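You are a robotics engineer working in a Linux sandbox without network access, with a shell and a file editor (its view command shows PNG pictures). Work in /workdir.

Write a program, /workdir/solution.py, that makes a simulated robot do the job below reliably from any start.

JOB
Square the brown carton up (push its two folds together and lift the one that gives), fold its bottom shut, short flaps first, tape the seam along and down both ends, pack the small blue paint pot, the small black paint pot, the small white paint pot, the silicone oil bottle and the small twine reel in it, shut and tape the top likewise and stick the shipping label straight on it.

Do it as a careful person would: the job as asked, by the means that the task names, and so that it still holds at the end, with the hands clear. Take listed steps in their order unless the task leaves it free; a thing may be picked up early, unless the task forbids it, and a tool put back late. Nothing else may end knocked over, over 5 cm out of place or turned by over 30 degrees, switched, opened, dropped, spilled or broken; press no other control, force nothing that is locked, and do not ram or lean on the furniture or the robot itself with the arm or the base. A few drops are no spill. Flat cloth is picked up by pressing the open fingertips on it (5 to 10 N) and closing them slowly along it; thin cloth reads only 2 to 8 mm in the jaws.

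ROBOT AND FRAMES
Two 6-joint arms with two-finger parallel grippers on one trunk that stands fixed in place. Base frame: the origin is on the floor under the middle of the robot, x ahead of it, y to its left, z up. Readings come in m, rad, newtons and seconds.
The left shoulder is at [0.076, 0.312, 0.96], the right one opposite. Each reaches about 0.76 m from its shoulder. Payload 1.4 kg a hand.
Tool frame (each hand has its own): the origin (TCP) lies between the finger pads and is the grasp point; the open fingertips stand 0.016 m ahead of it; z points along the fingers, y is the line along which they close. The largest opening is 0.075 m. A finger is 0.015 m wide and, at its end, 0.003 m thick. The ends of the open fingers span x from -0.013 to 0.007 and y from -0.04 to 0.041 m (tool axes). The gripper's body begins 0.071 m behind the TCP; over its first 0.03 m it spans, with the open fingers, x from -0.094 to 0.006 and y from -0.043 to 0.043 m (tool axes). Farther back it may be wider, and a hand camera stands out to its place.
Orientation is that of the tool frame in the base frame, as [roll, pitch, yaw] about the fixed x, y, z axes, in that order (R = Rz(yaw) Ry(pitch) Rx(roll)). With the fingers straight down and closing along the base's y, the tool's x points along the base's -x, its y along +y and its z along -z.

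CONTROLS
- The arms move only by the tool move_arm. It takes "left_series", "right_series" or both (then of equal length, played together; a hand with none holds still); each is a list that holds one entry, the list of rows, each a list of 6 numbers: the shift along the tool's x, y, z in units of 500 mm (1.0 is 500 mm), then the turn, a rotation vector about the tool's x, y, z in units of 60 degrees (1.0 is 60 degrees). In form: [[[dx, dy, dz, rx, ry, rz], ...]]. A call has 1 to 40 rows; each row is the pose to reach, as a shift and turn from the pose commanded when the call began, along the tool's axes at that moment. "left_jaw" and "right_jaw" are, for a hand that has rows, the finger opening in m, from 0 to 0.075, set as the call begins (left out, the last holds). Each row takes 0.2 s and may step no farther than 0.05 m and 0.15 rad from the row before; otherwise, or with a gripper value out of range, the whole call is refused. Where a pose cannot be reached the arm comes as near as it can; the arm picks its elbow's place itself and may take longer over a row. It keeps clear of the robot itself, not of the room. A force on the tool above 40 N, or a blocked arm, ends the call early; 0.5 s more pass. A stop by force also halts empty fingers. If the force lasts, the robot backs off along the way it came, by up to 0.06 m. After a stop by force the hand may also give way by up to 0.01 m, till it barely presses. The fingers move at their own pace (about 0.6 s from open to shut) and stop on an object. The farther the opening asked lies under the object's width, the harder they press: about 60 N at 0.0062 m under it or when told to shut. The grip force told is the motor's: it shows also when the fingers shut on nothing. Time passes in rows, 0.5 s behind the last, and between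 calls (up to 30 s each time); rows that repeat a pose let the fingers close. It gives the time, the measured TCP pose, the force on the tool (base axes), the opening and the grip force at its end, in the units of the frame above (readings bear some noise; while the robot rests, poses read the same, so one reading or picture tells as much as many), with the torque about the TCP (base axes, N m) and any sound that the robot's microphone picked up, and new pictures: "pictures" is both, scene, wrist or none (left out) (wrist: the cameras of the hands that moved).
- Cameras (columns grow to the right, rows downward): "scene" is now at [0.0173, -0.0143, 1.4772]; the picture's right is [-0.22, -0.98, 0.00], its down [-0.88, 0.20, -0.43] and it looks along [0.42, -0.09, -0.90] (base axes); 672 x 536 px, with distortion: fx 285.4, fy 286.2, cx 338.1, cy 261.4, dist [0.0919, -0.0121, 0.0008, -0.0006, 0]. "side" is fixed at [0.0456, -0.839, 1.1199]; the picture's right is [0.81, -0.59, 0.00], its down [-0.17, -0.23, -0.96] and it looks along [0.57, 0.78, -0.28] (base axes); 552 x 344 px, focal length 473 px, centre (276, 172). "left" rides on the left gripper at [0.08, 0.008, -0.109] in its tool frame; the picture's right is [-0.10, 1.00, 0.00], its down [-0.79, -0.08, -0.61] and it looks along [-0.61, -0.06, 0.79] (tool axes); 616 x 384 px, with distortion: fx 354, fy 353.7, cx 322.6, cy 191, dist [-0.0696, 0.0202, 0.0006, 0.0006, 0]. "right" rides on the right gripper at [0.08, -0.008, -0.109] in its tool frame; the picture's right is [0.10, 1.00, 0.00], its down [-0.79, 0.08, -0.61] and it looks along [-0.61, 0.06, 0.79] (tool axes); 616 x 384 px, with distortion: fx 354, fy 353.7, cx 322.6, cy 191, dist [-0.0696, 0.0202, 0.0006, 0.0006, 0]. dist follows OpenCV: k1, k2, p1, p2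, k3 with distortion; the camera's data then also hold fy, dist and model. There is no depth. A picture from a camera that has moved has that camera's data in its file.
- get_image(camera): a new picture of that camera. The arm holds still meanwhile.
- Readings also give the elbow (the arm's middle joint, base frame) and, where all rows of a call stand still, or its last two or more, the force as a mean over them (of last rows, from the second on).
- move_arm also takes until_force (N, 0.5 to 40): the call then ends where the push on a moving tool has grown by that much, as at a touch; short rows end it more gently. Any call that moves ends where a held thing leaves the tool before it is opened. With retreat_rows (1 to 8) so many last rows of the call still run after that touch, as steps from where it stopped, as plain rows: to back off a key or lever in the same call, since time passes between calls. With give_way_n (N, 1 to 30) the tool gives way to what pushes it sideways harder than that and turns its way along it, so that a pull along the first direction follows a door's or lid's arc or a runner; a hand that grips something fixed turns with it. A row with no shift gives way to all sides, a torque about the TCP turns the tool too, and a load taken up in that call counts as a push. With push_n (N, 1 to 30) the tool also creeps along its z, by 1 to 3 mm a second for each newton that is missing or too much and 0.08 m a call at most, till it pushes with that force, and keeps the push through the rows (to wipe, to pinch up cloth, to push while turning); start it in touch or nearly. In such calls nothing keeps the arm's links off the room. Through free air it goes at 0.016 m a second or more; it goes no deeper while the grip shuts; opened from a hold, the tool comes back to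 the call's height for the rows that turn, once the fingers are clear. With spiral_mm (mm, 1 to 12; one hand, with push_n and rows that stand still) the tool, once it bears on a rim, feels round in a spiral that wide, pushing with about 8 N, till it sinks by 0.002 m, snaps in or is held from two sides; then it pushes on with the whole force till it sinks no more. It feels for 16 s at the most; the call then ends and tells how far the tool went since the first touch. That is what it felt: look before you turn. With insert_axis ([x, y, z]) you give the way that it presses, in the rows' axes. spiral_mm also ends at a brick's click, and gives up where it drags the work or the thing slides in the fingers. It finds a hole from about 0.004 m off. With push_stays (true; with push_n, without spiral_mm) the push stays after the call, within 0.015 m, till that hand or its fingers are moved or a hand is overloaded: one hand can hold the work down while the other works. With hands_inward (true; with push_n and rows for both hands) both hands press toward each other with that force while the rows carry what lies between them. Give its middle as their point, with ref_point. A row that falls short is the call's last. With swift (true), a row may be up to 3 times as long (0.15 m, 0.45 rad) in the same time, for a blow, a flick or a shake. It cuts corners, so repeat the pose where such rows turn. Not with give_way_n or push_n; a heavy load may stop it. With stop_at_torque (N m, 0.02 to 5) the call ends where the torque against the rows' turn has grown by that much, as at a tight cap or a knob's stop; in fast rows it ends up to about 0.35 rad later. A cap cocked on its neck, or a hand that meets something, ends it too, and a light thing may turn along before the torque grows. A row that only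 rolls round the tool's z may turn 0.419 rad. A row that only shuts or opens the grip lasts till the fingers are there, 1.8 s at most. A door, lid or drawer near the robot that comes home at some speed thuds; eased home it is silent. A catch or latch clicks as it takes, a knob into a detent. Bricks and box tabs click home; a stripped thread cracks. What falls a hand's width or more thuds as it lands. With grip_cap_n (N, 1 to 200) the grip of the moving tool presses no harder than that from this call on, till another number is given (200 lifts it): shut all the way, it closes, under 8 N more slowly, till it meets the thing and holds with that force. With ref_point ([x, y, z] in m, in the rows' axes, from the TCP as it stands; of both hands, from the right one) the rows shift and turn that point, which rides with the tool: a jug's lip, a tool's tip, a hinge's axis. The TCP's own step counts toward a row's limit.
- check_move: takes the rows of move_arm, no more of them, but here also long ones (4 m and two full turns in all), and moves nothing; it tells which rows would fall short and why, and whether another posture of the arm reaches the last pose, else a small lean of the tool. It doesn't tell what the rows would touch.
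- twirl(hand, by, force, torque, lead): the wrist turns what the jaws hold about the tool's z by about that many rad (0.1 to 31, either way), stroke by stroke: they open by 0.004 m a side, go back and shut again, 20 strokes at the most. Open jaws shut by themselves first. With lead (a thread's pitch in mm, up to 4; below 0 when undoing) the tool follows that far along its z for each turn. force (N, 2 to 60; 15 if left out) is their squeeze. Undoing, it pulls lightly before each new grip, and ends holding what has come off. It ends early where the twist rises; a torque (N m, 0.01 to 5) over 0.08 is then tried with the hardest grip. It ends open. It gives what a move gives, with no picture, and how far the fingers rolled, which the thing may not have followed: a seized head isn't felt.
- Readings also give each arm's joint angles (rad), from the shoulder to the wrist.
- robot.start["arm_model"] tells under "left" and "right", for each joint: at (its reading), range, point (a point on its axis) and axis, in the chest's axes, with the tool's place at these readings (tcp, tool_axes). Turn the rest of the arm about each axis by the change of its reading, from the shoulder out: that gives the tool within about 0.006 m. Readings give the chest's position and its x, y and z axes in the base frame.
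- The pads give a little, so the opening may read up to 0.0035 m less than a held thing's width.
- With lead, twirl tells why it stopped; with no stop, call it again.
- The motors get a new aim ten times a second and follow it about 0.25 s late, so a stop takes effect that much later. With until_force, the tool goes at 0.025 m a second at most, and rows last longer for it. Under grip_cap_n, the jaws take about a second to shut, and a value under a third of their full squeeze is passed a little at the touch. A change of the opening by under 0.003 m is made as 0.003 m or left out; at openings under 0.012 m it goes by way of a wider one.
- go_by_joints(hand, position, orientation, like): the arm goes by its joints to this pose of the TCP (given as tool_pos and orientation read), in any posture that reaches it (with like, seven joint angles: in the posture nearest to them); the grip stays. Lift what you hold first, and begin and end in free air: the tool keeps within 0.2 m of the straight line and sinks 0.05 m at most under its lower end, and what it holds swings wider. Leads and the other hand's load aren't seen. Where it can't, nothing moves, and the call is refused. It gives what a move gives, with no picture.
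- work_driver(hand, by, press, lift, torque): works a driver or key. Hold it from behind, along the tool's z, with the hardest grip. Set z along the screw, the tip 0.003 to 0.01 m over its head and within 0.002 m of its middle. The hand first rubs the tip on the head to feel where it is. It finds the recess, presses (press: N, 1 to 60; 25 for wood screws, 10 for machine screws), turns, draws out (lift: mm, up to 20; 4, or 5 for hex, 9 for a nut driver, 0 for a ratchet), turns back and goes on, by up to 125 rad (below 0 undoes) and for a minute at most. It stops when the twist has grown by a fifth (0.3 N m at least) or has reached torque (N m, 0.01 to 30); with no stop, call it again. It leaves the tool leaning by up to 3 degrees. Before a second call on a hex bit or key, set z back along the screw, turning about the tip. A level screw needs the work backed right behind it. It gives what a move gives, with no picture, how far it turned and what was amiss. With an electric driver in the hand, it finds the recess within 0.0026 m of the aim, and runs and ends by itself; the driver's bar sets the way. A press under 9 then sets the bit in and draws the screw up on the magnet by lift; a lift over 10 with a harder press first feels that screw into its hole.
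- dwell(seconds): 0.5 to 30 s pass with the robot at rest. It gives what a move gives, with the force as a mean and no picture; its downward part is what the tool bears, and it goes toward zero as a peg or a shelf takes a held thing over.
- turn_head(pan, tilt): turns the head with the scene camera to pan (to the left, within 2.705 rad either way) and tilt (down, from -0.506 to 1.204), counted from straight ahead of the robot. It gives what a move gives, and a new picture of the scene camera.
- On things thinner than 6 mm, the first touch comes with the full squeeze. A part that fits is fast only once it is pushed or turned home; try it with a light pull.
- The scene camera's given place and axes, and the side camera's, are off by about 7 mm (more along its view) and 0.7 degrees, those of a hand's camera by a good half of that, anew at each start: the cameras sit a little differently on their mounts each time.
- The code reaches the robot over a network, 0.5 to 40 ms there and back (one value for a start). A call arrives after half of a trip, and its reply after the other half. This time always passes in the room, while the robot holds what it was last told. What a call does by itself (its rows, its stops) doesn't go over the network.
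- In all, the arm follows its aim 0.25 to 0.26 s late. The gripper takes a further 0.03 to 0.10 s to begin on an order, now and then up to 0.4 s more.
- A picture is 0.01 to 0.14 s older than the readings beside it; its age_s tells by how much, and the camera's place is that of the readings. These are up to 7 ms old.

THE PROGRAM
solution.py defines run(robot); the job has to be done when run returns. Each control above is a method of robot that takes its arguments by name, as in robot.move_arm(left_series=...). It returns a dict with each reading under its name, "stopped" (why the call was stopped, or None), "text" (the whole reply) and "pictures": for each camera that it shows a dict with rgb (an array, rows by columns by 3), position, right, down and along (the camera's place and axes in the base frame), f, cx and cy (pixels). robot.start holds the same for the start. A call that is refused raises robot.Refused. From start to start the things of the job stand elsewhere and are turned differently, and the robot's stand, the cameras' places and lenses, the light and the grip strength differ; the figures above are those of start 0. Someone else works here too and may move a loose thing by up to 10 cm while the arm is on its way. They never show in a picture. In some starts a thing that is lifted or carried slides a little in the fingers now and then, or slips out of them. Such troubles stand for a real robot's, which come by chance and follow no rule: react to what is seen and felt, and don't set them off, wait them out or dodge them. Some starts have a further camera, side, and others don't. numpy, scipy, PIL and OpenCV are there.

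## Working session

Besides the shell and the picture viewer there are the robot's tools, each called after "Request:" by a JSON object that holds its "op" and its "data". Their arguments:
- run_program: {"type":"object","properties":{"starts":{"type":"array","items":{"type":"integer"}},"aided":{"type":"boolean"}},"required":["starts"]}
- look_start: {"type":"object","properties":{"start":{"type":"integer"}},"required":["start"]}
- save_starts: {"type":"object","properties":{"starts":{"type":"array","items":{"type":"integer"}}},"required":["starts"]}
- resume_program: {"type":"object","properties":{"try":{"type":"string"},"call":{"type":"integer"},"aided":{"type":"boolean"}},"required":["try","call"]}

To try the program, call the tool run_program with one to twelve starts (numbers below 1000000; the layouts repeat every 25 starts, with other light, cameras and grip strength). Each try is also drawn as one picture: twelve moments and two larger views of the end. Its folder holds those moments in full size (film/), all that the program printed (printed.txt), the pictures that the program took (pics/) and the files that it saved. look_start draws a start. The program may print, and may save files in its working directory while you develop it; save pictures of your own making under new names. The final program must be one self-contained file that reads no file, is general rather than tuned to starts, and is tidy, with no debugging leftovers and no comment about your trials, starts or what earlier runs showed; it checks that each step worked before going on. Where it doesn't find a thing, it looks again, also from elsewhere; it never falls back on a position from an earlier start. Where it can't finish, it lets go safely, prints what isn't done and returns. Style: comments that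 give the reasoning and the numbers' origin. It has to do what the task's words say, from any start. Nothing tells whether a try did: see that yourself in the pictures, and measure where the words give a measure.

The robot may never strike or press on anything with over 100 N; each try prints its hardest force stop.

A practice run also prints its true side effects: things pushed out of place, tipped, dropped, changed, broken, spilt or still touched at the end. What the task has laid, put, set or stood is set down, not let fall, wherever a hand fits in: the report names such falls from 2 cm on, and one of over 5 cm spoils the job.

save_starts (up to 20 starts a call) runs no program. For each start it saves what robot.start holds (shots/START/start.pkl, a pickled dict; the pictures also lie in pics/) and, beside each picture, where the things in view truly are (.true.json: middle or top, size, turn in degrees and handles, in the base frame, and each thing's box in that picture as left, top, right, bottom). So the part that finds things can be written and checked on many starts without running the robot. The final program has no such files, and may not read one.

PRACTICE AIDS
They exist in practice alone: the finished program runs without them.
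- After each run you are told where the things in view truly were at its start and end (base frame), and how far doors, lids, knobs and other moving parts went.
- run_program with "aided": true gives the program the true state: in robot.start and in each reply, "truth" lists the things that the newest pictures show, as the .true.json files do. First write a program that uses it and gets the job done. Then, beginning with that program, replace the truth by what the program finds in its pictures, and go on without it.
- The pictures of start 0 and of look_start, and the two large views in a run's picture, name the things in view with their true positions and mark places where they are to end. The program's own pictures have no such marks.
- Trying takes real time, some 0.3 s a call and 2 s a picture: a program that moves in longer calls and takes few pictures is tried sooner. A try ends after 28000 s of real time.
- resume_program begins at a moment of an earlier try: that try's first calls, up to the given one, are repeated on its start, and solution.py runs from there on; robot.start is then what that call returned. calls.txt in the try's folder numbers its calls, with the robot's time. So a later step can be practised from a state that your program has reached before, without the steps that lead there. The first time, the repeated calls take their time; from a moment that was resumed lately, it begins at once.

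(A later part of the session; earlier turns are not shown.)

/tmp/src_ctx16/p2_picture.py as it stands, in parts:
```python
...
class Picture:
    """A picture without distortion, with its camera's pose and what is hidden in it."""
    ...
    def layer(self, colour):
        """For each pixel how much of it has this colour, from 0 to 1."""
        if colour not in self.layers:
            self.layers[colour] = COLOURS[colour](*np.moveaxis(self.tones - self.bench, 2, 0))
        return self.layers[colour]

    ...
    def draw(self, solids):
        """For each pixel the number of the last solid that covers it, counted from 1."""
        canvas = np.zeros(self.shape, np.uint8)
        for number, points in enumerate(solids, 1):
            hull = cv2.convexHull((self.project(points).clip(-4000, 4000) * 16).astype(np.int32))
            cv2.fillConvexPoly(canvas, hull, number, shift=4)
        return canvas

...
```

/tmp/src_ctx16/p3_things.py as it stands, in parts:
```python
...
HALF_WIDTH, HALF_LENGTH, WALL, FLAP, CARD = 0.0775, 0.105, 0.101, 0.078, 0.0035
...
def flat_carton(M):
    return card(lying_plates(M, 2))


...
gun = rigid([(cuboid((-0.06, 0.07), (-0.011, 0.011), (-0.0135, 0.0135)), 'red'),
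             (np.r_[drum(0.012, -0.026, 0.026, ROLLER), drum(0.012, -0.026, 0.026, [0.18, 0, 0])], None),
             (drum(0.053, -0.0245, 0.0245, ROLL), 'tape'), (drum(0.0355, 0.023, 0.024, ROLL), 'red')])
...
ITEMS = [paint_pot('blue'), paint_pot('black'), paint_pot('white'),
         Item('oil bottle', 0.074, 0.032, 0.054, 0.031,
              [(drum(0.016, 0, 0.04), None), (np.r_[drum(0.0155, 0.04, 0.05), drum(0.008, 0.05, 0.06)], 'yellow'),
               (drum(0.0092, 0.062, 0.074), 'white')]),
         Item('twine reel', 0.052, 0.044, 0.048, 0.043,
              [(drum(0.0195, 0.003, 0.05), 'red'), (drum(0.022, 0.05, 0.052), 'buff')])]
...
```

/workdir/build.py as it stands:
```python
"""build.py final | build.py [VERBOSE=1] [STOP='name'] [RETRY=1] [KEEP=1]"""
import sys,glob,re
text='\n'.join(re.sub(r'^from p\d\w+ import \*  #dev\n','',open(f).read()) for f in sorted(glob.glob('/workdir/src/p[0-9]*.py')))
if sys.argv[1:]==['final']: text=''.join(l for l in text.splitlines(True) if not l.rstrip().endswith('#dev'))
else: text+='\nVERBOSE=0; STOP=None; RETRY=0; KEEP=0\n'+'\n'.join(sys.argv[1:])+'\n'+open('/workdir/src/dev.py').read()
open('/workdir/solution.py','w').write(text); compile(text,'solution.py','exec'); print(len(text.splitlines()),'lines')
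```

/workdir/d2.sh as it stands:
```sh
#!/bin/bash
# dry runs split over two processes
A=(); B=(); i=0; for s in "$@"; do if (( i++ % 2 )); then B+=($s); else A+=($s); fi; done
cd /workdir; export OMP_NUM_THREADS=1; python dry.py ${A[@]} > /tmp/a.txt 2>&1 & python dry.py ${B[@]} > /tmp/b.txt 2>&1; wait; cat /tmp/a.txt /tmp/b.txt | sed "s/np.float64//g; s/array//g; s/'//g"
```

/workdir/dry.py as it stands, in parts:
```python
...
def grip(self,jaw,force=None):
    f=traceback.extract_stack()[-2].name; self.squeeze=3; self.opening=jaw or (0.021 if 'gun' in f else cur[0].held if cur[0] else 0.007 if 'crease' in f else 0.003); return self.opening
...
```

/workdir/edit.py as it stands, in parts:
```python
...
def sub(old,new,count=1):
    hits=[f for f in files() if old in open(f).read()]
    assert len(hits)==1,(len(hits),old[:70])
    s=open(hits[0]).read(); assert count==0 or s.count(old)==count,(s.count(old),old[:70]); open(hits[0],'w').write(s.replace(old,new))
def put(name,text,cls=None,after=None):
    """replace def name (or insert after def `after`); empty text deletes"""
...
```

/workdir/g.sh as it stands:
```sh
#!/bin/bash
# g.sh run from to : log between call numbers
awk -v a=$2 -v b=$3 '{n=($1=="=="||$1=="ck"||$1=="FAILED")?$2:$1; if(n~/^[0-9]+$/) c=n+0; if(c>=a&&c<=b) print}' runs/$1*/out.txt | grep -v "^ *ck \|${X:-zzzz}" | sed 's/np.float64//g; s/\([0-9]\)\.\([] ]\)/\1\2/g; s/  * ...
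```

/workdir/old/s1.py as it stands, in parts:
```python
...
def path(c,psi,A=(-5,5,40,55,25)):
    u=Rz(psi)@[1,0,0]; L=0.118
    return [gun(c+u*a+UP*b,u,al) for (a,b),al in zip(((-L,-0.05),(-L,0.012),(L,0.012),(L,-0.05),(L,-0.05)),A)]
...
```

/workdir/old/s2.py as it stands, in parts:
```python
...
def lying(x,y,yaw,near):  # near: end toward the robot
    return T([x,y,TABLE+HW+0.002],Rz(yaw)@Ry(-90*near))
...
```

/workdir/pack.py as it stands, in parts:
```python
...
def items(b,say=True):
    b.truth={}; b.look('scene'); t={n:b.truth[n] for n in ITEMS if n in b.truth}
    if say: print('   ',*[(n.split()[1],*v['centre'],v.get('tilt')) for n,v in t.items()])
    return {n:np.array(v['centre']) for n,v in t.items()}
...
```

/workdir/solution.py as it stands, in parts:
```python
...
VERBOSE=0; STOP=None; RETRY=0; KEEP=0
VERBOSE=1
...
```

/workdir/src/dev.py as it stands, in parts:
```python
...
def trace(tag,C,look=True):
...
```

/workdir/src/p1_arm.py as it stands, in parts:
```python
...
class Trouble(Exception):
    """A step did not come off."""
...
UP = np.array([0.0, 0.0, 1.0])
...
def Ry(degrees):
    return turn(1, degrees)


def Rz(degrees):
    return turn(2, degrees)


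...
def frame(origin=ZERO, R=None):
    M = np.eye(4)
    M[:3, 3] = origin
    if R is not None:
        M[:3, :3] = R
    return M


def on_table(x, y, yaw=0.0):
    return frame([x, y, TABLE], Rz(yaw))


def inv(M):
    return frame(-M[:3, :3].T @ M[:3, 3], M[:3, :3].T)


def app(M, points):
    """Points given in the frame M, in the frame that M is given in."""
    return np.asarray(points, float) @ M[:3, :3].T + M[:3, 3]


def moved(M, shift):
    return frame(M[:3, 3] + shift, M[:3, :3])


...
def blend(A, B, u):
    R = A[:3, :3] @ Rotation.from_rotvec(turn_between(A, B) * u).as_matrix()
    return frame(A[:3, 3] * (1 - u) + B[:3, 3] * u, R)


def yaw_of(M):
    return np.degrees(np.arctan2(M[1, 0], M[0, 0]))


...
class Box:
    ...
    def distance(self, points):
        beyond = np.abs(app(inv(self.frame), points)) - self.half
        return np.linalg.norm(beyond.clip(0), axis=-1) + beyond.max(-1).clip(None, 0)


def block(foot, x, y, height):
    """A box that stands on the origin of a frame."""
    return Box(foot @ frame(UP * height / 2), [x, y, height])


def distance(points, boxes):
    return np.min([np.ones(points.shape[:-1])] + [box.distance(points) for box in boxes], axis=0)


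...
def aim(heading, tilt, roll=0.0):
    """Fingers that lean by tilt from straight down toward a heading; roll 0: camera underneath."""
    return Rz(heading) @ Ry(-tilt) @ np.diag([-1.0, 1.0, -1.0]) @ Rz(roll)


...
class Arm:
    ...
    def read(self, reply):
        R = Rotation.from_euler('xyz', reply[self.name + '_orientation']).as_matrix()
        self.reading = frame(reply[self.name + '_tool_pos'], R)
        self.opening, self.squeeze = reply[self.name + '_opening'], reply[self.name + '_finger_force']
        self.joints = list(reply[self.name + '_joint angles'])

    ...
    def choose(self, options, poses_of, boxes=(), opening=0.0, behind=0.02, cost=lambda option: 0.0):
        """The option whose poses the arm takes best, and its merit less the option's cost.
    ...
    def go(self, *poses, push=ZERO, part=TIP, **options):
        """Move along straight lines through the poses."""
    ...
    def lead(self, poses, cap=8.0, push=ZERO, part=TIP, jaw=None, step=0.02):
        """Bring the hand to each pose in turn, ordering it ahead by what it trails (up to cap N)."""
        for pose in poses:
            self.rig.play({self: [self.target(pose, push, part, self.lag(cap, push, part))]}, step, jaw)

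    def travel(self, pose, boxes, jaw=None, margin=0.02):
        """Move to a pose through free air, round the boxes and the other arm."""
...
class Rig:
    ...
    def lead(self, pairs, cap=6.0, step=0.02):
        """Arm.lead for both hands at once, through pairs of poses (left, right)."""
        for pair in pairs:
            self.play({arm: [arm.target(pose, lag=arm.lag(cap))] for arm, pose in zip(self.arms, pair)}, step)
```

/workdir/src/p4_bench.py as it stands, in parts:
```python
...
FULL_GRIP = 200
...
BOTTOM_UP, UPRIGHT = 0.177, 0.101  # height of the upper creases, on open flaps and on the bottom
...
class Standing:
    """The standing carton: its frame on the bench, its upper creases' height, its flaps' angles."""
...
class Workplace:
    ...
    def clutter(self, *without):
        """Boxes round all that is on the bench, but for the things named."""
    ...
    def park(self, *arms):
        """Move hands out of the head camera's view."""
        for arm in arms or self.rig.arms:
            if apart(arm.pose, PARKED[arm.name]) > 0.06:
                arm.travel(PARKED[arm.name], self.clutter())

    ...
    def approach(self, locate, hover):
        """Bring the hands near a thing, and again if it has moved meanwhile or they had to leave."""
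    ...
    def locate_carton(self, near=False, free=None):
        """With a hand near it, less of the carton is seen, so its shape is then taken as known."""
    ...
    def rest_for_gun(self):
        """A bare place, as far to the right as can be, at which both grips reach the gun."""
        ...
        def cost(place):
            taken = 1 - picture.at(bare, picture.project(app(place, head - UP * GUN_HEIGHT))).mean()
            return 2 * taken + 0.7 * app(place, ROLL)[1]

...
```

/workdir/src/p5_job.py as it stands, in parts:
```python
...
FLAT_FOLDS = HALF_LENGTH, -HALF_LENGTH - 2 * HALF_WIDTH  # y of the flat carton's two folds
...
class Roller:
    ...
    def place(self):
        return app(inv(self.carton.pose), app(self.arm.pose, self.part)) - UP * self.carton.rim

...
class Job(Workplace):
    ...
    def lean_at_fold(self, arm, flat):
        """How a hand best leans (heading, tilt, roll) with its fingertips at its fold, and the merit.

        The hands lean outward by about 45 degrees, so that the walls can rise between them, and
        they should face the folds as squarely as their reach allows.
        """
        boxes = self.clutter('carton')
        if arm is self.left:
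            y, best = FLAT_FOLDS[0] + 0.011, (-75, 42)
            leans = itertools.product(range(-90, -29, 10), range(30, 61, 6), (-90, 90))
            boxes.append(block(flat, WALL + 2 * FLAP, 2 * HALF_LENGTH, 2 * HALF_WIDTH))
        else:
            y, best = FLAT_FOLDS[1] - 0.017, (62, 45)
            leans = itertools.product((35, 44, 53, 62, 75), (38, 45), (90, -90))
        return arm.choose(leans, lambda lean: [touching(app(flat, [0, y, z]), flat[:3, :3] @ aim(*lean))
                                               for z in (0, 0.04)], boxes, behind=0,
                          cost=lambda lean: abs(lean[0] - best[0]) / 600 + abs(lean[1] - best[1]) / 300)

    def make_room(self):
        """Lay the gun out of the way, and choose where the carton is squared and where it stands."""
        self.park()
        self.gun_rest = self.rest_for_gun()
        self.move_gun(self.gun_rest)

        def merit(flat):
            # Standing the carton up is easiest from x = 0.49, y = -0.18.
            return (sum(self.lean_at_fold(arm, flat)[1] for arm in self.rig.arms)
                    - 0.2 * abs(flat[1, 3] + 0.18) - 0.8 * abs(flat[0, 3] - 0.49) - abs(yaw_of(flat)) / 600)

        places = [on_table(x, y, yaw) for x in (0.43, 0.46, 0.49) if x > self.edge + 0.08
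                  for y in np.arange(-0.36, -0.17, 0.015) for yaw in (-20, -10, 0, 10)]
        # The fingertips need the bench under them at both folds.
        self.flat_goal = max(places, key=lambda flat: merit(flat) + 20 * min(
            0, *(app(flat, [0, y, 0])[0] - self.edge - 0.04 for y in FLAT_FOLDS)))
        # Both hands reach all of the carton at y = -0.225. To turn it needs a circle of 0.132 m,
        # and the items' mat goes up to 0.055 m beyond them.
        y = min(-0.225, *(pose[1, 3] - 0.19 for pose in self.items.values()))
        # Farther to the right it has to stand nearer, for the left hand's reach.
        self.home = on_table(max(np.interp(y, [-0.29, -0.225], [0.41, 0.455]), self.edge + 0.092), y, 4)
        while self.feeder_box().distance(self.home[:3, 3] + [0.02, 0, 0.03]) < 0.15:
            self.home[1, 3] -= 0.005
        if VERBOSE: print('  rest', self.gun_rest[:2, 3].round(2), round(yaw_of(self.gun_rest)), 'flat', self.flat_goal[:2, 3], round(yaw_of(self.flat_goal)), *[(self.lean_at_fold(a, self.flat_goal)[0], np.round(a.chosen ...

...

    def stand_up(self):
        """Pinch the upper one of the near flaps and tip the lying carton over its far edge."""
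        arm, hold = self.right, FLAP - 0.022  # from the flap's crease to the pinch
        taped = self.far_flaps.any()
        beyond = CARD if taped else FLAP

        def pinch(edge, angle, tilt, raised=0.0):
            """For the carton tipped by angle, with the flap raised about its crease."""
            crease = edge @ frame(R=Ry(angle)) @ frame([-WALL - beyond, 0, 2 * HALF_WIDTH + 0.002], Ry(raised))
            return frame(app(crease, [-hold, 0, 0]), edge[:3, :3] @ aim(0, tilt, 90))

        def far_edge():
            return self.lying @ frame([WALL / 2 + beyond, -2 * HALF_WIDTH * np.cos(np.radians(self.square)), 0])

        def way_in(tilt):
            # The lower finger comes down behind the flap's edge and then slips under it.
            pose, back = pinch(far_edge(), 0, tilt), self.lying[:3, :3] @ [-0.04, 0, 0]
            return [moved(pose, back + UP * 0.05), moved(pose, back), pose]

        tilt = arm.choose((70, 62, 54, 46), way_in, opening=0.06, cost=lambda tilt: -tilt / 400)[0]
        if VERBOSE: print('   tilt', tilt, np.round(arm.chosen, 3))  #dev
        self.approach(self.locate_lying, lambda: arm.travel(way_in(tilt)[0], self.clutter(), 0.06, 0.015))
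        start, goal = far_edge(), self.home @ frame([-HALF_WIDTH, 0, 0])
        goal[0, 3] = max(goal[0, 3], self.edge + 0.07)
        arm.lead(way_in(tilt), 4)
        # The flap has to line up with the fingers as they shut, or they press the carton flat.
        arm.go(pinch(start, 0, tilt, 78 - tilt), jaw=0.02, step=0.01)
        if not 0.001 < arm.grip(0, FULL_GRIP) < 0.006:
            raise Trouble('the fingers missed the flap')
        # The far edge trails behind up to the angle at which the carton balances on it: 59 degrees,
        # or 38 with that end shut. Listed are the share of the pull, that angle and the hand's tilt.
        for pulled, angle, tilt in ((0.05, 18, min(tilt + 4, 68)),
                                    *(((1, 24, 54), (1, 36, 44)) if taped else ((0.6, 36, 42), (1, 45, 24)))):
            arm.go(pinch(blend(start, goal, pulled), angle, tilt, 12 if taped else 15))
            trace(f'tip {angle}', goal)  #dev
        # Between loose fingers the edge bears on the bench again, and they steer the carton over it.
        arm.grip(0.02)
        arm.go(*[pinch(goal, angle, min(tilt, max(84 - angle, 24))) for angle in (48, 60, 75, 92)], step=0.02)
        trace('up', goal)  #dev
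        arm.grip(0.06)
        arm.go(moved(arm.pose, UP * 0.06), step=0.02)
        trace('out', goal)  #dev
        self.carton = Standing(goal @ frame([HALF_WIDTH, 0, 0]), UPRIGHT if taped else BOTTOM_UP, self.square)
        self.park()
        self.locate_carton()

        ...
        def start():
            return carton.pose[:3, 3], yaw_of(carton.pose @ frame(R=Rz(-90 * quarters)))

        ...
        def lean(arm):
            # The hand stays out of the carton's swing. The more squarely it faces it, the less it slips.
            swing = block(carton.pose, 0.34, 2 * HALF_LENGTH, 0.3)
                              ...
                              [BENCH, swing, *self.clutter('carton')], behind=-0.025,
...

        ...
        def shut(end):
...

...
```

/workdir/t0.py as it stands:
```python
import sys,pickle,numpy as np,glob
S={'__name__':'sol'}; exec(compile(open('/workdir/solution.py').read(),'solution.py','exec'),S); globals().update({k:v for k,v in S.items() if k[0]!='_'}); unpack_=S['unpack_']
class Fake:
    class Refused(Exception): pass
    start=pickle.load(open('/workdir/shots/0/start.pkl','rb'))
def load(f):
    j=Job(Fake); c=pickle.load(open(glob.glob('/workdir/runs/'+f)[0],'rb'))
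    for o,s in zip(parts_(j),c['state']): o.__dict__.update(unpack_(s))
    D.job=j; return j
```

```bash
cd /workdir && cat > /tmp/t2.py <<'E'
exec(open('t0.py').read())
import time,lay
L=pickle.load(open('/workdir/layouts.pkl','rb'))
def mk(n):
    o=L[n]; Fake.start=pickle.load(open(f'/workdir/shots/{n}/start.pkl','rb')); job=Job(Fake); p=Picture.__new__(Picture); p.__dict__.update(o['pic'].__dict__); p.layers={}
    p.layers['bench']=np.maximum(p.layer('bench'),((p.draw([a for a,_ in flat_carton(o['flat'])])>0)|p.hidden))
    job.eye.scene=lambda *a:p
    job.edge=o['edge']; job.lying=o['flat']; job.feeder=o['feeder']; job.items=dict(zip(ITEMS,[o['items'][k] for k in (0,1,2,4,3)]))
    job.gun=job.gun_home=frame([job.edge+0.14,min(a[:,1].min() for a,_ in flat_carton(job.lying))-0.14,0.769],Rz(-6))
    job.gun=job.gun_rest=job.rest_for_gun(); return job
E
cat > /tmp/t3.py <<'E'
import sys; sys.path.insert(0,'/workdir'); sys.path.insert(0,'/workdir/src')
exec(open('/tmp/t2.py').read())
for n in map(int,sys.argv[1:]):
    j=mk(n); j.park=lambda *a:0; j.move_gun=lambda p:0; print(n,end=' '); t=time.time(); j.make_room()
    f=j.flat_goal; gap=min(app(inv(f),p[:3,3])[1] for p in j.items.values())-0.105
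    print('     edge',round(j.edge,2),'gap',round(gap,3),'t',round(time.time()-t,1))
E
export OMP_NUM_THREADS=1; (python /tmp/t3.py 0 1 2 3 4 5 6 7 8 9 10 11 12 > /tmp/a.txt 2>&1 &  python /tmp/t3.py 13 14 15 16 17 18 19 20 21 22 23 24 > /tmp/b.txt 2>&1; wait); cat /tmp/a.txt /tmp/b.txt | sed "s/np.float64//g; s/array//g; s/  */ /g" | paste - - | cut -c1-200
```

```text
0 rest [ 0.28 -0.75] 10 flat [ 0.46 -0.18] 0 ((-80, 42, -90), ([0.989, 0.017])) ((62, 45, 90), ([0.439, 0.022])) home [ 0.455 -0.225]	 edge 0.33 gap 0.175 t 7.5
1 rest [ 0.28 -0.75] 5 flat [ 0.49 -0.18] 0 ((-80, 42, -90), ([0.801, 0.016])) ((62, 45, 90), ([0.362, 0.038])) home [ 0.455 -0.225]	 edge 0.33 gap 0.153 t 7.9
2 rest [ 0.3 -0.77] 5 flat [ 0.49 -0.24] 10 ((-80, 30, 90), ([0.122, 0.001])) ((35, 45, 90), ([0.213, 0.023])) home [ 0.445 -0.263]	 edge 0.35 gap 0.059 t 5.1
3 rest [ 0.22 -0.75] 0 flat [ 0.46 -0.27] 10 ((-80, 36, 90), ([0.208, 0.008])) ((35, 45, 90), ([0.156, 0.018])) home [ 0.452 -0.23 ]	 edge 0.23 gap 0.134 t 7.5
4 rest [ 0.22 -0.77] 0 flat [ 0.49 -0.225] 0 ((-80, 42, -90), ([0.626, 0.016])) ((53, 45, 90), ([0.411, 0.04 ])) home [ 0.455 -0.225]	 edge 0.28 gap 0.154 t 7.1
5 rest [ 0.24 -0.77] 0 flat [ 0.46 -0.18] 0 ((-80, 42, -90), ([0.989, 0.017])) ((62, 45, 90), ([0.439, 0.059])) home [ 0.455 -0.225]	 edge 0.3 gap 0.139 t 6.5
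6 rest [ 0.22 -0.77] 10 flat [ 0.49 -0.18] 0 ((-80, 42, -90), ([0.801, 0.016])) ((62, 45, 90), ([0.362, 0.052])) home [ 0.455 -0.225]	 edge 0.23 gap 0.177 t 7.0
7 rest [ 0.24 -0.77] 0 flat [ 0.46 -0.195] 0 ((-70, 42, -90), ([1.01 , 0.015])) ((62, 45, 90), ([0.362, 0.047])) home [ 0.455 -0.225]	 edge 0.3 gap 0.152 t 7.0
8 rest [ 0.22 -0.75] 0 flat [ 0.49 -0.18] 0 ((-80, 42, -90), ([0.801, 0.017])) ((62, 45, 90), ([0.362, 0.052])) home [ 0.455 -0.225]	 edge 0.24 gap 0.16 t 7.8
9 rest [ 0.22 -0.77] 0 flat [ 0.49 -0.24] 10 ((-80, 42, 90), ([0.149, 0.01 ])) ((35, 45, 90), ([0.213, 0.058])) home [ 0.453 -0.228]	 edge 0.27 gap 0.093 t 7.6
10 rest [ 0.22 -0.77] 30 flat [ 0.49 -0.18] 0 ((-80, 42, -90), ([0.801, 0.017])) ((62, 45, 90), ([0.362, 0.054])) home [ 0.455 -0.225]	 edge 0.24 gap 0.192 t 7.4
11 rest [ 0.24 -0.77] 0 flat [ 0.49 -0.27] -10 ((-70, 48, -90), ([0.301, 0.017])) ((62, 38, 90), ([0.375, 0.017])) home [ 0.455 -0.225]	 edge 0.29 gap 0.126 t 7.7
12 rest [ 0.24 -0.77] 0 flat [ 0.49 -0.24] 0 ((-80, 42, -90), ([0.551, 0.017])) ((53, 45, 90), ([0.243, 0.035])) home [ 0.455 -0.225]	 edge 0.29 gap 0.157 t 7.7
13 rest [ 0.22 -0.75] 0 flat [ 0.49 -0.18] 0 ((-80, 42, -90), ([0.801, 0.017])) ((62, 45, 90), ([0.362, 0.058])) home [ 0.455 -0.225]	 edge 0.23 gap 0.162 t 7.7
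14 rest [ 0.3 -0.75] 10 flat [ 0.49 -0.18] 0 ((-80, 42, -90), ([0.801, 0.017])) ((62, 45, 90), ([0.362, 0.032])) home [ 0.455 -0.225]	 edge 0.34 gap 0.152 t 7.8
15 rest [ 0.24 -0.77] 15 flat [ 0.49 -0.18] 0 ((-80, 42, -90), ([0.801, 0.017])) ((62, 45, 90), ([0.362, 0.044])) home [ 0.455 -0.225]	 edge 0.28 gap 0.17 t 7.3
16 rest [ 0.22 -0.75] 0 flat [ 0.49 -0.195] 0 ((-80, 42, -90), ([0.749, 0.016])) ((62, 45, 90), ([0.267, 0.049])) home [ 0.455 -0.225]	 edge 0.23 gap 0.186 t 7.4
17 rest [ 0.32 -0.77] 5 flat [ 0.49 -0.255] -10 ((-60, 42, -90), ([0.529, 0.013])) ((62, 45, 90), ([0.398, 0.016])) home [ 0.466 -0.225]	 edge 0.37 gap 0.128 t 4.6
18 rest [ 0.28 -0.73] 5 flat [ 0.43 -0.18] 10 ((-80, 42, 90), ([0.147, 0.013])) ((53, 45, 90), ([0.388, 0.032])) home [ 0.455 -0.225]	 edge 0.34 gap 0.075 t 6.5
19 rest [ 0.22 -0.77] 0 flat [ 0.43 -0.255] 0 ((-80, 42, -90), ([0.913, 0.004])) ((53, 45, 90), ([0.362, 0.024])) home [ 0.41 -0.293]	 edge 0.25 gap 0.047 t 6.7
20 rest [ 0.22 -0.77] 0 flat [ 0.46 -0.27] 10 ((-80, 36, 90), ([0.208, 0.01 ])) ((35, 45, 90), ([0.156, 0.034])) home [ 0.455 -0.225]	 edge 0.23 gap 0.149 t 7.1
21 rest [ 0.22 -0.75] 0 flat [ 0.49 -0.18] 0 ((-80, 42, -90), ([0.801, 0.017])) ((62, 45, 90), ([0.362, 0.058])) home [ 0.455 -0.225]	 edge 0.28 gap 0.242 t 8.3
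22 rest [ 0.3 -0.75] 30 flat [ 0.49 -0.18] 10 ((-80, 42, -90), ([1.041, 0.017])) ((44, 45, 90), ([0.376, 0.026])) home [ 0.455 -0.225]	 edge 0.33 gap 0.171 t 7.9
23 rest [ 0.28 -0.75] 5 flat [ 0.49 -0.24] -10 ((-70, 42, -90), ([0.325, 0.016])) ((44, 45, 90), ([0.757, 0.016])) home [ 0.455 -0.225]	 edge 0.34 gap 0.152 t 7.4
24 rest [ 0.3 -0.77] 5 flat [ 0.49 -0.24] -10 ((-70, 42, -90), ([0.325, 0.016])) ((62, 45, 90), ([0.479, 0.029])) home [ 0.455 -0.225]	 edge 0.35 gap 0.152 t 7.8
```

```bash
cd /workdir && cat > /tmp/e.py <<'E'
from edit import *
sub('''leans = itertools.product((35, 44, 53, 62, 75), (38, 45), (90, -90))''','''leans = itertools.product((26, 35, 44, 53, 62, 75), (38, 45), (90, -90))''')
sub('''        def merit(flat):
            # Standing the carton up is easiest from x = 0.49, y = -0.18.
            return (sum(self.lean_at_fold(arm, flat)[1] for arm in self.rig.arms)
                    - 0.2 * abs(flat[1, 3] + 0.18) - 0.8 * abs(flat[0, 3] - 0.49) - abs(yaw_of(flat)) / 600)

        places = [on_table(x, y, yaw) for x in (0.43, 0.46, 0.49) if x > self.edge + 0.08
                  for y in np.arange(-0.36, -0.17, 0.015) for yaw in (-20, -10, 0, 10)]
        # The fingertips need the bench under them at both folds.
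        self.flat_goal = max(places, key=lambda flat: merit(flat) + 20 * min(
            0, *(app(flat, [0, y, 0])[0] - self.edge - 0.04 for y in FLAT_FOLDS)))
''','''        def cost(flat):
            # The fingertips need bare bench at both folds; the items' mat goes up to 0.055 m beyond them.
            edge = min(app(flat, [0, y, 0])[0] for y in FLAT_FOLDS) - self.edge - 0.04
            mat = min(block(flat, WALL + 2 * FLAP, 2 * HALF_LENGTH, 1).distance(pose[:3, 3])
                      for pose in self.items.values()) - 0.07
            # Standing the carton up is easiest from x = 0.49, y = -0.18.
            return (0.2 * abs(flat[1, 3] + 0.18) + 0.8 * abs(flat[0, 3] - 0.49) + abs(yaw_of(flat)) / 600
                    - 20 * min(0, edge, mat))

        places, least = itertools.product(np.arange(0.4, 0.53, 0.03), np.arange(-0.36, -0.17, 0.015),
                                          range(-20, 21, 10)), np.inf
        for flat in sorted((on_table(*place) for place in places if place[0] > self.edge + 0.08), key=cost):
            if cost(flat) < least:
                # The left hand counts more: it could knock an item over, the right one only nudge the gun.
                total = cost(flat) - 3 * self.lean_at_fold(self.left, flat)[1] - self.lean_at_fold(self.right, flat)[1]
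                if total < least:
                    self.flat_goal, least = flat, total
''')
sub('''        # Both hands reach all of the carton at y = -0.225. To turn it needs a circle of 0.132 m,
        # and the items' mat goes up to 0.055 m beyond them.
''','''        # Both hands reach all of the carton at y = -0.225. To turn, it needs a circle of 0.132 m beside the mat.
''')
E
PYTHONPATH=. python /tmp/e.py && python build.py VERBOSE=1 RETRY=1 && export OMP_NUM_THREADS=1; (python /tmp/t3.py 0 1 2 3 4 5 6 7 8 9 10 11 12 > /tmp/a.txt 2>&1 &  python /tmp/t3.py 13 14 15 16 17 18 19 20 21 22 23 24 > /tmp/b.txt 2>&1; wait); cat /tmp/a.txt /tmp/b.txt | sed "s/np.float64//g; s/array//g; s/  */ /g" | paste - - | cut -c1-200 | sed 's/rest.*flat//'
```

```text
2578 lines
0  [ 0.46 -0.18] 0 ((-80, 42, -90), ([0.989, 0.017])) ((62, 45, 90), ([0.439, 0.022])) home [ 0.455 -0.225]	 edge 0.33 gap 0.175 t 4.0
1  [ 0.49 -0.18] 0 ((-80, 42, -90), ([0.801, 0.016])) ((62, 45, 90), ([0.362, 0.038])) home [ 0.455 -0.225]	 edge 0.33 gap 0.153 t 1.1
2  [ 0.49 -0.27] 10 ((-80, 42, 90), ([0.184, 0.01 ])) ((26, 38, 90), ([0.264, 0.001])) home [ 0.445 -0.263]	 edge 0.35 gap 0.089 t 5.9
3  [ 0.4 -0.3] -20 ((-70, 42, -90), ([0.262, 0.016])) ((35, 45, 90), ([0.751, 0.016])) home [ 0.452 -0.23 ]	 edge 0.23 gap 0.136 t 13.0
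4  [ 0.49 -0.225] 0 ((-80, 42, -90), ([0.626, 0.016])) ((53, 45, 90), ([0.411, 0.04 ])) home [ 0.455 -0.225]	 edge 0.28 gap 0.154 t 5.3
5  [ 0.46 -0.18] 0 ((-80, 42, -90), ([0.989, 0.017])) ((62, 45, 90), ([0.439, 0.059])) home [ 0.455 -0.225]	 edge 0.3 gap 0.139 t 4.4
6  [ 0.49 -0.18] 0 ((-80, 42, -90), ([0.801, 0.016])) ((62, 45, 90), ([0.362, 0.052])) home [ 0.455 -0.225]	 edge 0.23 gap 0.177 t 1.4
7  [ 0.46 -0.195] 0 ((-70, 42, -90), ([1.01 , 0.015])) ((62, 45, 90), ([0.362, 0.047])) home [ 0.455 -0.225]	 edge 0.3 gap 0.152 t 4.7
8  [ 0.49 -0.18] 0 ((-80, 42, -90), ([0.801, 0.017])) ((62, 45, 90), ([0.362, 0.052])) home [ 0.455 -0.225]	 edge 0.24 gap 0.16 t 1.3
9  [ 0.49 -0.255] 10 ((-80, 42, 90), ([0.167, 0.013])) ((26, 45, 90), ([0.501, 0.052])) home [ 0.453 -0.228]	 edge 0.27 gap 0.108 t 12.8
10  [ 0.49 -0.18] 0 ((-80, 42, -90), ([0.801, 0.017])) ((62, 45, 90), ([0.362, 0.054])) home [ 0.455 -0.225]	 edge 0.24 gap 0.192 t 1.3
11  [ 0.46 -0.27] -10 ((-70, 42, -90), ([0.454, 0.015])) ((62, 38, 90), ([0.43 , 0.017])) home [ 0.455 -0.225]	 edge 0.29 gap 0.131 t 11.0
12  [ 0.49 -0.24] 0 ((-80, 42, -90), ([0.551, 0.017])) ((53, 45, 90), ([0.243, 0.035])) home [ 0.455 -0.225]	 edge 0.29 gap 0.157 t 4.3
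13  [ 0.49 -0.18] 0 ((-80, 42, -90), ([0.801, 0.017])) ((62, 45, 90), ([0.362, 0.058])) home [ 0.455 -0.225]	 edge 0.23 gap 0.162 t 1.3
14  [ 0.49 -0.18] 0 ((-80, 42, -90), ([0.801, 0.017])) ((62, 45, 90), ([0.362, 0.032])) home [ 0.455 -0.225]	 edge 0.34 gap 0.152 t 1.1
15  [ 0.49 -0.18] 0 ((-80, 42, -90), ([0.801, 0.017])) ((62, 45, 90), ([0.362, 0.044])) home [ 0.455 -0.225]	 edge 0.28 gap 0.17 t 1.3
16  [ 0.49 -0.195] 0 ((-80, 42, -90), ([0.749, 0.016])) ((62, 45, 90), ([0.267, 0.049])) home [ 0.455 -0.225]	 edge 0.23 gap 0.186 t 1.5
17  [ 0.46 -0.27] -10 ((-70, 42, -90), ([0.454, 0.015])) ((44, 45, 90), ([0.747, 0.015])) home [ 0.466 -0.225]	 edge 0.37 gap 0.148 t 7.2
18  [ 0.46 -0.24] -10 ((-80, 42, -90), ([0.301, 0.018])) ((26, 45, 90), ([0.827, 0.015])) home [ 0.455 -0.225]	 edge 0.34 gap 0.157 t 11.5
19  [ 0.4 -0.315] -20 ((-60, 42, -90), ([0.468, 0.013])) ((35, 45, 90), ([0.75 , 0.018])) home [ 0.41 -0.293]	 edge 0.25 gap 0.062 t 9.9
20  [ 0.4 -0.285] -20 ((-70, 42, -90), ([0.396, 0.015])) ((62, 45, 90), ([0.576, 0.015])) home [ 0.455 -0.225]	 edge 0.23 gap 0.136 t 14.2
21  [ 0.49 -0.18] 0 ((-80, 42, -90), ([0.801, 0.017])) ((62, 45, 90), ([0.362, 0.058])) home [ 0.455 -0.225]	 edge 0.28 gap 0.242 t 1.3
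22  [ 0.49 -0.18] 10 ((-80, 42, -90), ([1.041, 0.017])) ((44, 45, 90), ([0.376, 0.026])) home [ 0.455 -0.225]	 edge 0.33 gap 0.171 t 8.1
23  [ 0.49 -0.24] -10 ((-70, 42, -90), ([0.325, 0.016])) ((44, 45, 90), ([0.757, 0.016])) home [ 0.455 -0.225]	 edge 0.34 gap 0.152 t 9.1
24  [ 0.49 -0.24] -10 ((-70, 42, -90), ([0.325, 0.016])) ((62, 45, 90), ([0.479, 0.029])) home [ 0.455 -0.225]	 edge 0.35 gap 0.152 t 4.6
```

```bash
cd /workdir && cat > dryhook.py <<'E'
_steps=job.steps; job.steps=lambda:_steps()[:4]
E
./d2.sh 3 19 20 2 18 17 | grep -v "^ *ck\|rest" | cut -c1-260; rm dryhook.py
```

```text
   leans (-70, 42, -90) -0.01 [0.262 0.016] 35 45 90 [0.751 0.016]
   tilt 46 [-0.044  0.001]
    {stand_up:1749 room: 1}
   leans (-70, 42, -90) -0.01 [0.396 0.015] 62 45 90 [0.576 0.015]
   tilt 46 [-0.218  0.001]
    {stand_up:1749 room: 2}
   leans (-80, 42, -90) -0.01 [0.301 0.018] 26 45 90 [0.827 0.015]
   tilt 46 [0.153 0.022]
    {push_folds:1684 room: 0}
   leans (-60, 42, -90) -0.04 [0.468 0.013] 35 45 90 [0.75  0.018]
   tilt 46 [0.091 0.001]
    {stand_up:1749 room: 1}
   leans (-80, 42, 90) -0.06 [0.184 0.01 ] 26 38 90 [0.264 0.001]
   tilt 62 [0.115 0.027]
    {push_folds:1679 room: 1, push_folds:1684 room: 1}
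   leans (-70, 42, -90) -0.01 [0.454 0.015] 44 45 90 [0.747 0.015]
   tilt 46 [0.132 0.018]
    {push_folds:1684 room: 2}
```

```bash
cd /workdir && cat > /tmp/e.py <<'E'
from edit import *
put('stand_up','''    def stand_up(self):
        """Pinch the upper one of the near flaps and tip the lying carton over its far edge."""
        arm, hold = self.right, FLAP - 0.022  # from the flap's crease to the pinch
        taped = self.far_flaps.any()
        beyond = CARD if taped else FLAP
        goal = self.home @ frame([-HALF_WIDTH, 0, 0])
        goal[0, 3] = max(goal[0, 3], self.edge + 0.07)

        def pinch(slant, pulled, angle, tilt, raised=0.0):
            """For the carton pulled that far to its goal and tipped by angle, with the flap raised."""
            start = self.lying @ frame([WALL / 2 + beyond, -2 * HALF_WIDTH * np.cos(np.radians(self.square)), 0])
            edge = blend(start, goal, pulled)
            crease = edge @ frame(R=Ry(angle)) @ frame([-WALL - beyond, 0, 2 * HALF_WIDTH + 0.002], Ry(raised))
            return frame(app(crease, [-hold, 0, 0]), edge[:3, :3] @ aim(0, tilt, 90) @ Ry(slant))

        def way_in(tilt, slant):
            # The lower finger comes down behind the flap's edge and then slips under it.
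            pose, back = pinch(slant, 0, 0, tilt), self.lying[:3, :3] @ [-0.04, 0, 0]
            return [moved(pose, back + UP * 0.05), moved(pose, back), pose]

        def way_up(tilt, slant):
            # The far edge trails behind up to the angle at which the carton balances on it: 59 degrees,
            # or 38 with that end shut.
            stages = ((1, 24, 54), (1, 36, 44)) if taped else ((0.6, 36, 42), (1, 45, 24))
            return [pinch(slant, *stage, 12 if taped else 15) for stage in ((0.05, 18, min(tilt + 4, 68)), *stages)]

        def way_over(tilt, slant):
            return [pinch(slant, 1, angle, min(tilt, max(84 - angle, 24))) for angle in (48, 60, 75, 92)]

        # The hand may slant in the flap's plane, which keeps the wrist off the trunk.
        tilt, slant = arm.choose(itertools.product((70, 62, 54, 46), range(-30, 31, 10)),
                                 lambda lean: way_in(*lean) + way_up(*lean) + way_over(*lean), opening=0.06,
                                 cost=lambda lean: abs(lean[1]) / 500 - lean[0] / 400)[0]
        if VERBOSE: print('   tilt', tilt, slant, np.round(arm.chosen, 3))  #dev
        self.approach(self.locate_lying, lambda: arm.travel(way_in(tilt, slant)[0], self.clutter(), 0.06, 0.015))
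        arm.lead(way_in(tilt, slant), 4)
        # The flap has to line up with the fingers as they shut, or they press the carton flat.
        arm.go(pinch(slant, 0, 0, tilt, 78 - tilt), jaw=0.02, step=0.01)
        if not 0.001 < arm.grip(0, FULL_GRIP) < 0.006:
            raise Trouble('the fingers missed the flap')
        for pose in way_up(tilt, slant):
            arm.go(pose)
            trace('tip', goal)  #dev
        # Between loose fingers the edge bears on the bench again, and they steer the carton over it.
        arm.grip(0.02)
        arm.go(*way_over(tilt, slant), step=0.02)
        trace('up', goal)  #dev
        arm.grip(0.06)
        arm.go(moved(arm.pose, UP * 0.06), step=0.02)
        self.carton = Standing(goal @ frame([HALF_WIDTH, 0, 0]), UPRIGHT if taped else BOTTOM_UP, self.square)
        self.park()
        self.locate_carton()
''','Job')
E
PYTHONPATH=. python /tmp/e.py && python build.py VERBOSE=1 RETRY=1 && cat > dryhook.py <<'E'
_steps=job.steps; job.steps=lambda:_steps()[:4]
E
./d2.sh 3 19 20 2 18 17 0 1 9 11 | grep  "tilt\|{\|FAIL" | paste - - | cut -c1-200; rm dryhook.py; ONLY=over ./d2.sh 3 19 20 2 17 0 | grep  "tilt\|{\|FAIL" | cut -c1-200;  grep -h "^   tilt" runs/120*/out.txt | tr '\n' ' '
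```

```text
2585 lines
   tilt 46 10 [ 0.049 -0.008]	    {stand_up:1760 room: -8, stand_up:1762 room: 4}
   tilt 46 10 [ 0.052 -0.007]	    {stand_up:1760 room: -7, stand_up:1762 room: 3}
   tilt 46 0 [0.153 0.022]	    {push_folds:1684 room: 0}
   tilt 46 0 [0.171 0.027]	    {}
   tilt 62 10 [0.195 0.045]	    {push_folds:1684 room: 3}
   tilt 46 0 [0.091 0.001]	    {stand_up:1760 room: 1}
   tilt 70 10 [0.143 0.035]	    {push_folds:1679 room: 1, push_folds:1684 room: 1}
   tilt 46 0 [0.132 0.018]	    {push_folds:1684 room: 2}
   tilt 54 0 [0.109 0.022]	    {}
   tilt 46 0 [0.132 0.018]	    {}
   tilt 46 0 [0.202 0.038]
    {}
   tilt 46 0 [0.212 0.038]
    {}
   tilt 54 0 [0.108 0.027]
    {lay_down:2368 room: 4}
   tilt 70 30 [0.207 0.03 ]
    {}
   tilt 46 0 [0.193 0.039]
    {}
   tilt 46 0 [0.212 0.046]
    {lay_down:2368 room: 1}
   tilt 46 [0.23 0.05]    tilt 46 [0.136 0.013]    tilt 54 [0.137 0.038]    tilt 46 [0.202 0.036]    tilt 62 [0.157 0.055]    tilt 46 [0.169 0.029]    tilt 54 [0.211 0.055]    tilt 54 [0.147 0.024]    tilt 46 [-0.026  0.024]    tilt 46 [0.097 0.002]    tilt 46 [ 0.089 -0.004]    tilt 46 [0.114 0.008]    tilt 62 [0.157 0.057]    tilt 46 [0.25 0.04]    tilt 46 [0.19  0.038]    tilt 54 [0.151 0.036]    tilt 62 [0.142 0.053]    tilt 54 [0.199 0.033] 
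```

```bash
cd /workdir && cat > /tmp/e.py <<'E'
from edit import *
sub('''            # Standing the carton up is easiest from x = 0.49, y = -0.18.
            return (0.2 * abs(flat[1, 3] + 0.18) + 0.8 * abs(flat[0, 3] - 0.49) + abs(yaw_of(flat)) / 600
                    - 20 * min(0, edge, mat))
''','''            # Standing the carton up is easiest from x = 0.49, y = -0.18; nearer, the trunk is in the way.
            return (np.interp(flat[0, 3], [0.4, 0.43, 0.49, 0.52], [0.25, 0.05, 0, 0.03]) - 20 * min(0, edge, mat)
                    + 0.2 * abs(flat[1, 3] + 0.18) + abs(yaw_of(flat)) / 600)
''')
sub('''- 3 * self.lean_at_fold(self.left, flat)[1]''','''- 2 * self.lean_at_fold(self.left, flat)[1]''')
E
PYTHONPATH=. python /tmp/e.py && python build.py VERBOSE=1 RETRY=1 && export OMP_NUM_THREADS=1; (python /tmp/t3.py 2 3 9 11 > /tmp/a.txt 2>&1 &  python /tmp/t3.py 17 18 19 20 > /tmp/b.txt 2>&1; wait); cat /tmp/a.txt /tmp/b.txt | sed "s/np.float64//g; s/array//g; s/  */ /g" | paste - - | cut -c1-200 | sed 's/rest.*flat//'; W=200 ./g.sh 120_start35 548 580;  W=200 ./g.sh 120_start34 508 575
```

```text
2585 lines
2  [ 0.49 -0.27] 10 ((-80, 42, 90), ([0.184, 0.01 ])) ((26, 38, 90), ([0.264, 0.001])) home [ 0.445 -0.263]	 edge 0.35 gap 0.089 t 6.1
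3  [ 0.43 -0.255] 20 ((-80, 42, 90), ([0.449, 0.012])) ((26, 45, 90), ([0.28 , 0.045])) home [ 0.452 -0.23 ]	 edge 0.23 gap 0.111 t 10.1
9  [ 0.49 -0.255] 10 ((-80, 42, 90), ([0.167, 0.013])) ((26, 45, 90), ([0.501, 0.052])) home [ 0.453 -0.228]	 edge 0.27 gap 0.108 t 10.0
11  [ 0.46 -0.27] -10 ((-70, 42, -90), ([0.454, 0.015])) ((62, 38, 90), ([0.43 , 0.017])) home [ 0.455 -0.225]	 edge 0.29 gap 0.131 t 10.2
17  [ 0.46 -0.27] -10 ((-70, 42, -90), ([0.454, 0.015])) ((44, 45, 90), ([0.747, 0.015])) home [ 0.466 -0.225]	 edge 0.37 gap 0.148 t 8.0
18  [ 0.46 -0.24] -10 ((-80, 42, -90), ([0.301, 0.018])) ((26, 45, 90), ([0.827, 0.015])) home [ 0.455 -0.225]	 edge 0.34 gap 0.157 t 11.2
19  [ 0.46 -0.3 ] 10 ((-80, 30, -90), ([0.379, 0.011])) ((26, 38, 90), ([0.227, 0.015])) home [ 0.41 -0.293]	 edge 0.25 gap 0.116 t 9.3
20  [ 0.46 -0.3 ] 10 ((-90, 42, -90), ([0.608, 0.017])) ((26, 38, 90), ([0.227, 0.015])) home [ 0.455 -0.225]	 edge 0.23 gap 0.179 t 11.6
== 550 t871 (801s) turn the carton over
 551 C [0.447 -0.22] 0 [89 90 90 87 90] 0.95 0.89 0.6 e 
 flip (np.int64(-65), 20, -30) (np.int64(55), 20, 90) [0.161 0.037] [0.153 0.02]
 552 C [0.447 -0.22] 0 [89 90 90 84 90] 0.96 0.89 0.6 e 
 555 C [0.447 -0.22] 0 [89 90 90 84 90] 0.96 0.84 0.6 e [-2 1] bb=90 lb=98 rb=94 lw=88
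 559 flip l [-50 109 106] o0 F[-1 7 3] r [-48 -109 103] o0 F[2 -7 1]
 560 flip l [-52 112 104] o0 F[-1 6 -1] r [-45 -107 116] o0 F[1 -6 1]
 561 flip l [-53 113 127] o0 F[-0 7 -1] r [-49 -106 139] o0 F[1 -8 -2]
 562 flip l [-55 114 145] o0 F[-0 7 -2] r [-61 -105 147] o0 F[1 -6 0]
 563 flip l [-21 112 172] o0 F[-1 8 -0] r [-28 -107 162] o0 F[-1 -9 -1]
 564 flip l [2 93 181] o0 F[-2 2 1] r [11 -84 169] o0 F[-1 2 0]
 565 flip l [47 87 158] o0 F[-3 2 1] r [54 -81 157] o0 F[-3 2 -0]
 566 flip l [77 84 156] o0 F[-2 2 1] r [80 -80 158] o0 F[-4 0 3]
 567 flip l [80 81 154] o0 F[-3 1 3] r [81 -80 158] o0 F[-5 -0 8]
 571 UNSURE carton [0.498 -0.113] 14 [91 90 90 90 90] 0.45 0.66 1.4 e 
 572 UNSURE carton [0.499 -0.112] 14 [91 90 90 90 90] 0.45 0.67 1.4 e 
 574 UNSURE carton [0.502 -0.113] 15 [91 90 90 90 90] 0.43 0.66 1.3 e 
 576 UNSURE carton [0.497 -0.112] 14 [92 90 90 90 90] 0.44 0.67 1.4 e 
Could not turn the carton over: the carton is not to be seen.
FAILED 576 ['turn_over:2369', 'see_which_way_up:1325', 'find:1227']
 SHORT 579 left hand out of reach, approached as far as the arm can row 7 (row 7: joint 4 at its end (1 is at the shoulder); short by 0.009 m and 0.0 rad)
 508 C [0.452 -0.224] -2 [89 90 90 88 90] 0.97 0.81 0.6 e 
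 end 182 [-0.08 -0.107 0.08] [0.024 -0.107 0.172] [0 -0.107 0.146]
 covered 1.0
== 512 t835 (744s) turn the carton over
 513 C [0.452 -0.224] -2 [89 90 90 85 89] 0.97 0.81 0.6 e 
 flip (np.int64(-65), 20, -30) (np.int64(60), 20, 90) [0.258 0.027] [0.125 0.024]
 514 C [0.452 -0.224] -2 [89 90 90 83 89] 0.97 0.81 0.6 e 
 517 C [0.452 -0.224] -3 [90 90 90 83 89] 0.94 0.76 0.7 e [5 3] lb=94 rb=97 lw=88
 521 flip l [-53 112 105] o0 F[2 7 0] r [-45 -110 106] o0 F[-0 -8 1]
 522 flip l [-57 113 101] o0 F[-0 8 -1] r [-41 -108 127] o0 F[-1 -7 0]
 523 flip l [-53 116 126] o0 F[-0 9 -1] r [-54 -106 136] o0 F[-0 -12 -1]
 524 flip l [-53 117 142] o0 F[2 8 -1] r [-61 -106 145] o0 F[-0 -10 -1]
 525 flip l [-17 115 174] o0 F[-1 10 0] r [-30 -108 158] o0 F[-1 -8 0]
 526 flip l [6 113 158] o0 F[-2 10 -0] r [19 -110 170] o0 F[-2 -7 1]
 527 flip l [52 109 157] o0 F[-3 12 1] r [53 -110 153] o0 F[-2 -8 -0]
 528 flip l [82 108 155] o0 F[-0 9 0] r [78 -111 144] o0 F[-2 -7 1]
 529 flip l [77 110 111] o0 F[-2 9 0] r [79 -108 123] o0 F[-1 -7 0]
 533 C [0.444 -0.218] 2 [89 90 90 90 90] 0.99 0.80 0.6 e 
 end 197 [-0.08 -0.107 0] [0.024 -0.107 0.172] [-0.004 -0.107 0.144]
Could not turn the carton over: the carton has not come upright.
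FAILED 536 ['turn_over:2374']
 539 C [0.444 -0.219] 2 [89 90 90 89 90] 0.96 0.81 0.6 e 
 end 177 [-0.024 -0.107 0.12] [0.024 -0.107 0.172] [0 -0.107 0.144]
 543 C [0.443 -0.219] 2 [89 90 90 87 90] 0.97 0.80 0.6 e 
 flaps [90 90 90 90] bb=90 fb=90 lb=94 rb=97 lw=88
 548 C [0.443 -0.219] 2 [89 90 90 88 90] 0.97 0.81 0.6 e 
 flip (np.int64(-65), 20, -30) (np.int64(55), 20, 90) [0.157 0.033] [0.178 0.014]
 549 C [0.443 -0.218] 2 [89 90 90 86 90] 0.97 0.80 0.6 e 
 552 C [0.444 -0.219] 2 [89 90 90 86 90] 0.95 0.76 0.7 e [5 3] lb=94 rb=97 lw=88
 556 flip l [-54 115 104] o0 F[-0 11 1] r [-45 -109 108] o0 F[-0 -10 2]
 557 flip l [-55 116 101] o0 F[-1 7 -2] r [-42 -107 122] o0 F[1 -6 -0]
 558 flip l [-54 119 126] o0 F[-0 7 -1] r [-52 -105 138] o0 F[1 -8 -0]
 559 flip l [-55 119 142] o0 F[-0 8 -2] r [-61 -106 144] o0 F[1 -9 -1]
 560 flip l [-16 117 171] o0 F[-1 9 -0] r [-29 -108 160] o0 F[-1 -10 -2]
 561 flip l [6 115 162] o0 F[-3 11 0] r [17 -109 169] o0 F[-0 -8 0]
 562 flip l [53 113 154] o0 F[-4 10 1] r [55 -111 152] o0 F[-1 -8 0]
 563 flip l [80 111 147] o0 F[-2 9 1] r [77 -110 142] o0 F[-2 -8 -0]
 564 flip l [79 111 119] o0 F[-2 9 0] r [79 -109 125] o0 F[-3 -5 2]
 568 C [0.438 -0.214] 5 [89 90 90 89 90] 0.97 0.79 0.7 e 
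 end 186 [-0.08 -0.107 0.06] [0.024 -0.107 0.172] [0 -0.107 0.144]
Could not turn the carton over: the carton has not come upright.
FAILED 571 ['turn_over:2374']
 574 C [0.438 -0.214] 5 [89 90 90 90 90] 0.99 0.79 0.6 e 
 end 178 [-0.024 -0.107 0.12] [0.028 -0.107 0.172] [0.004 -0.107 0.144]
```

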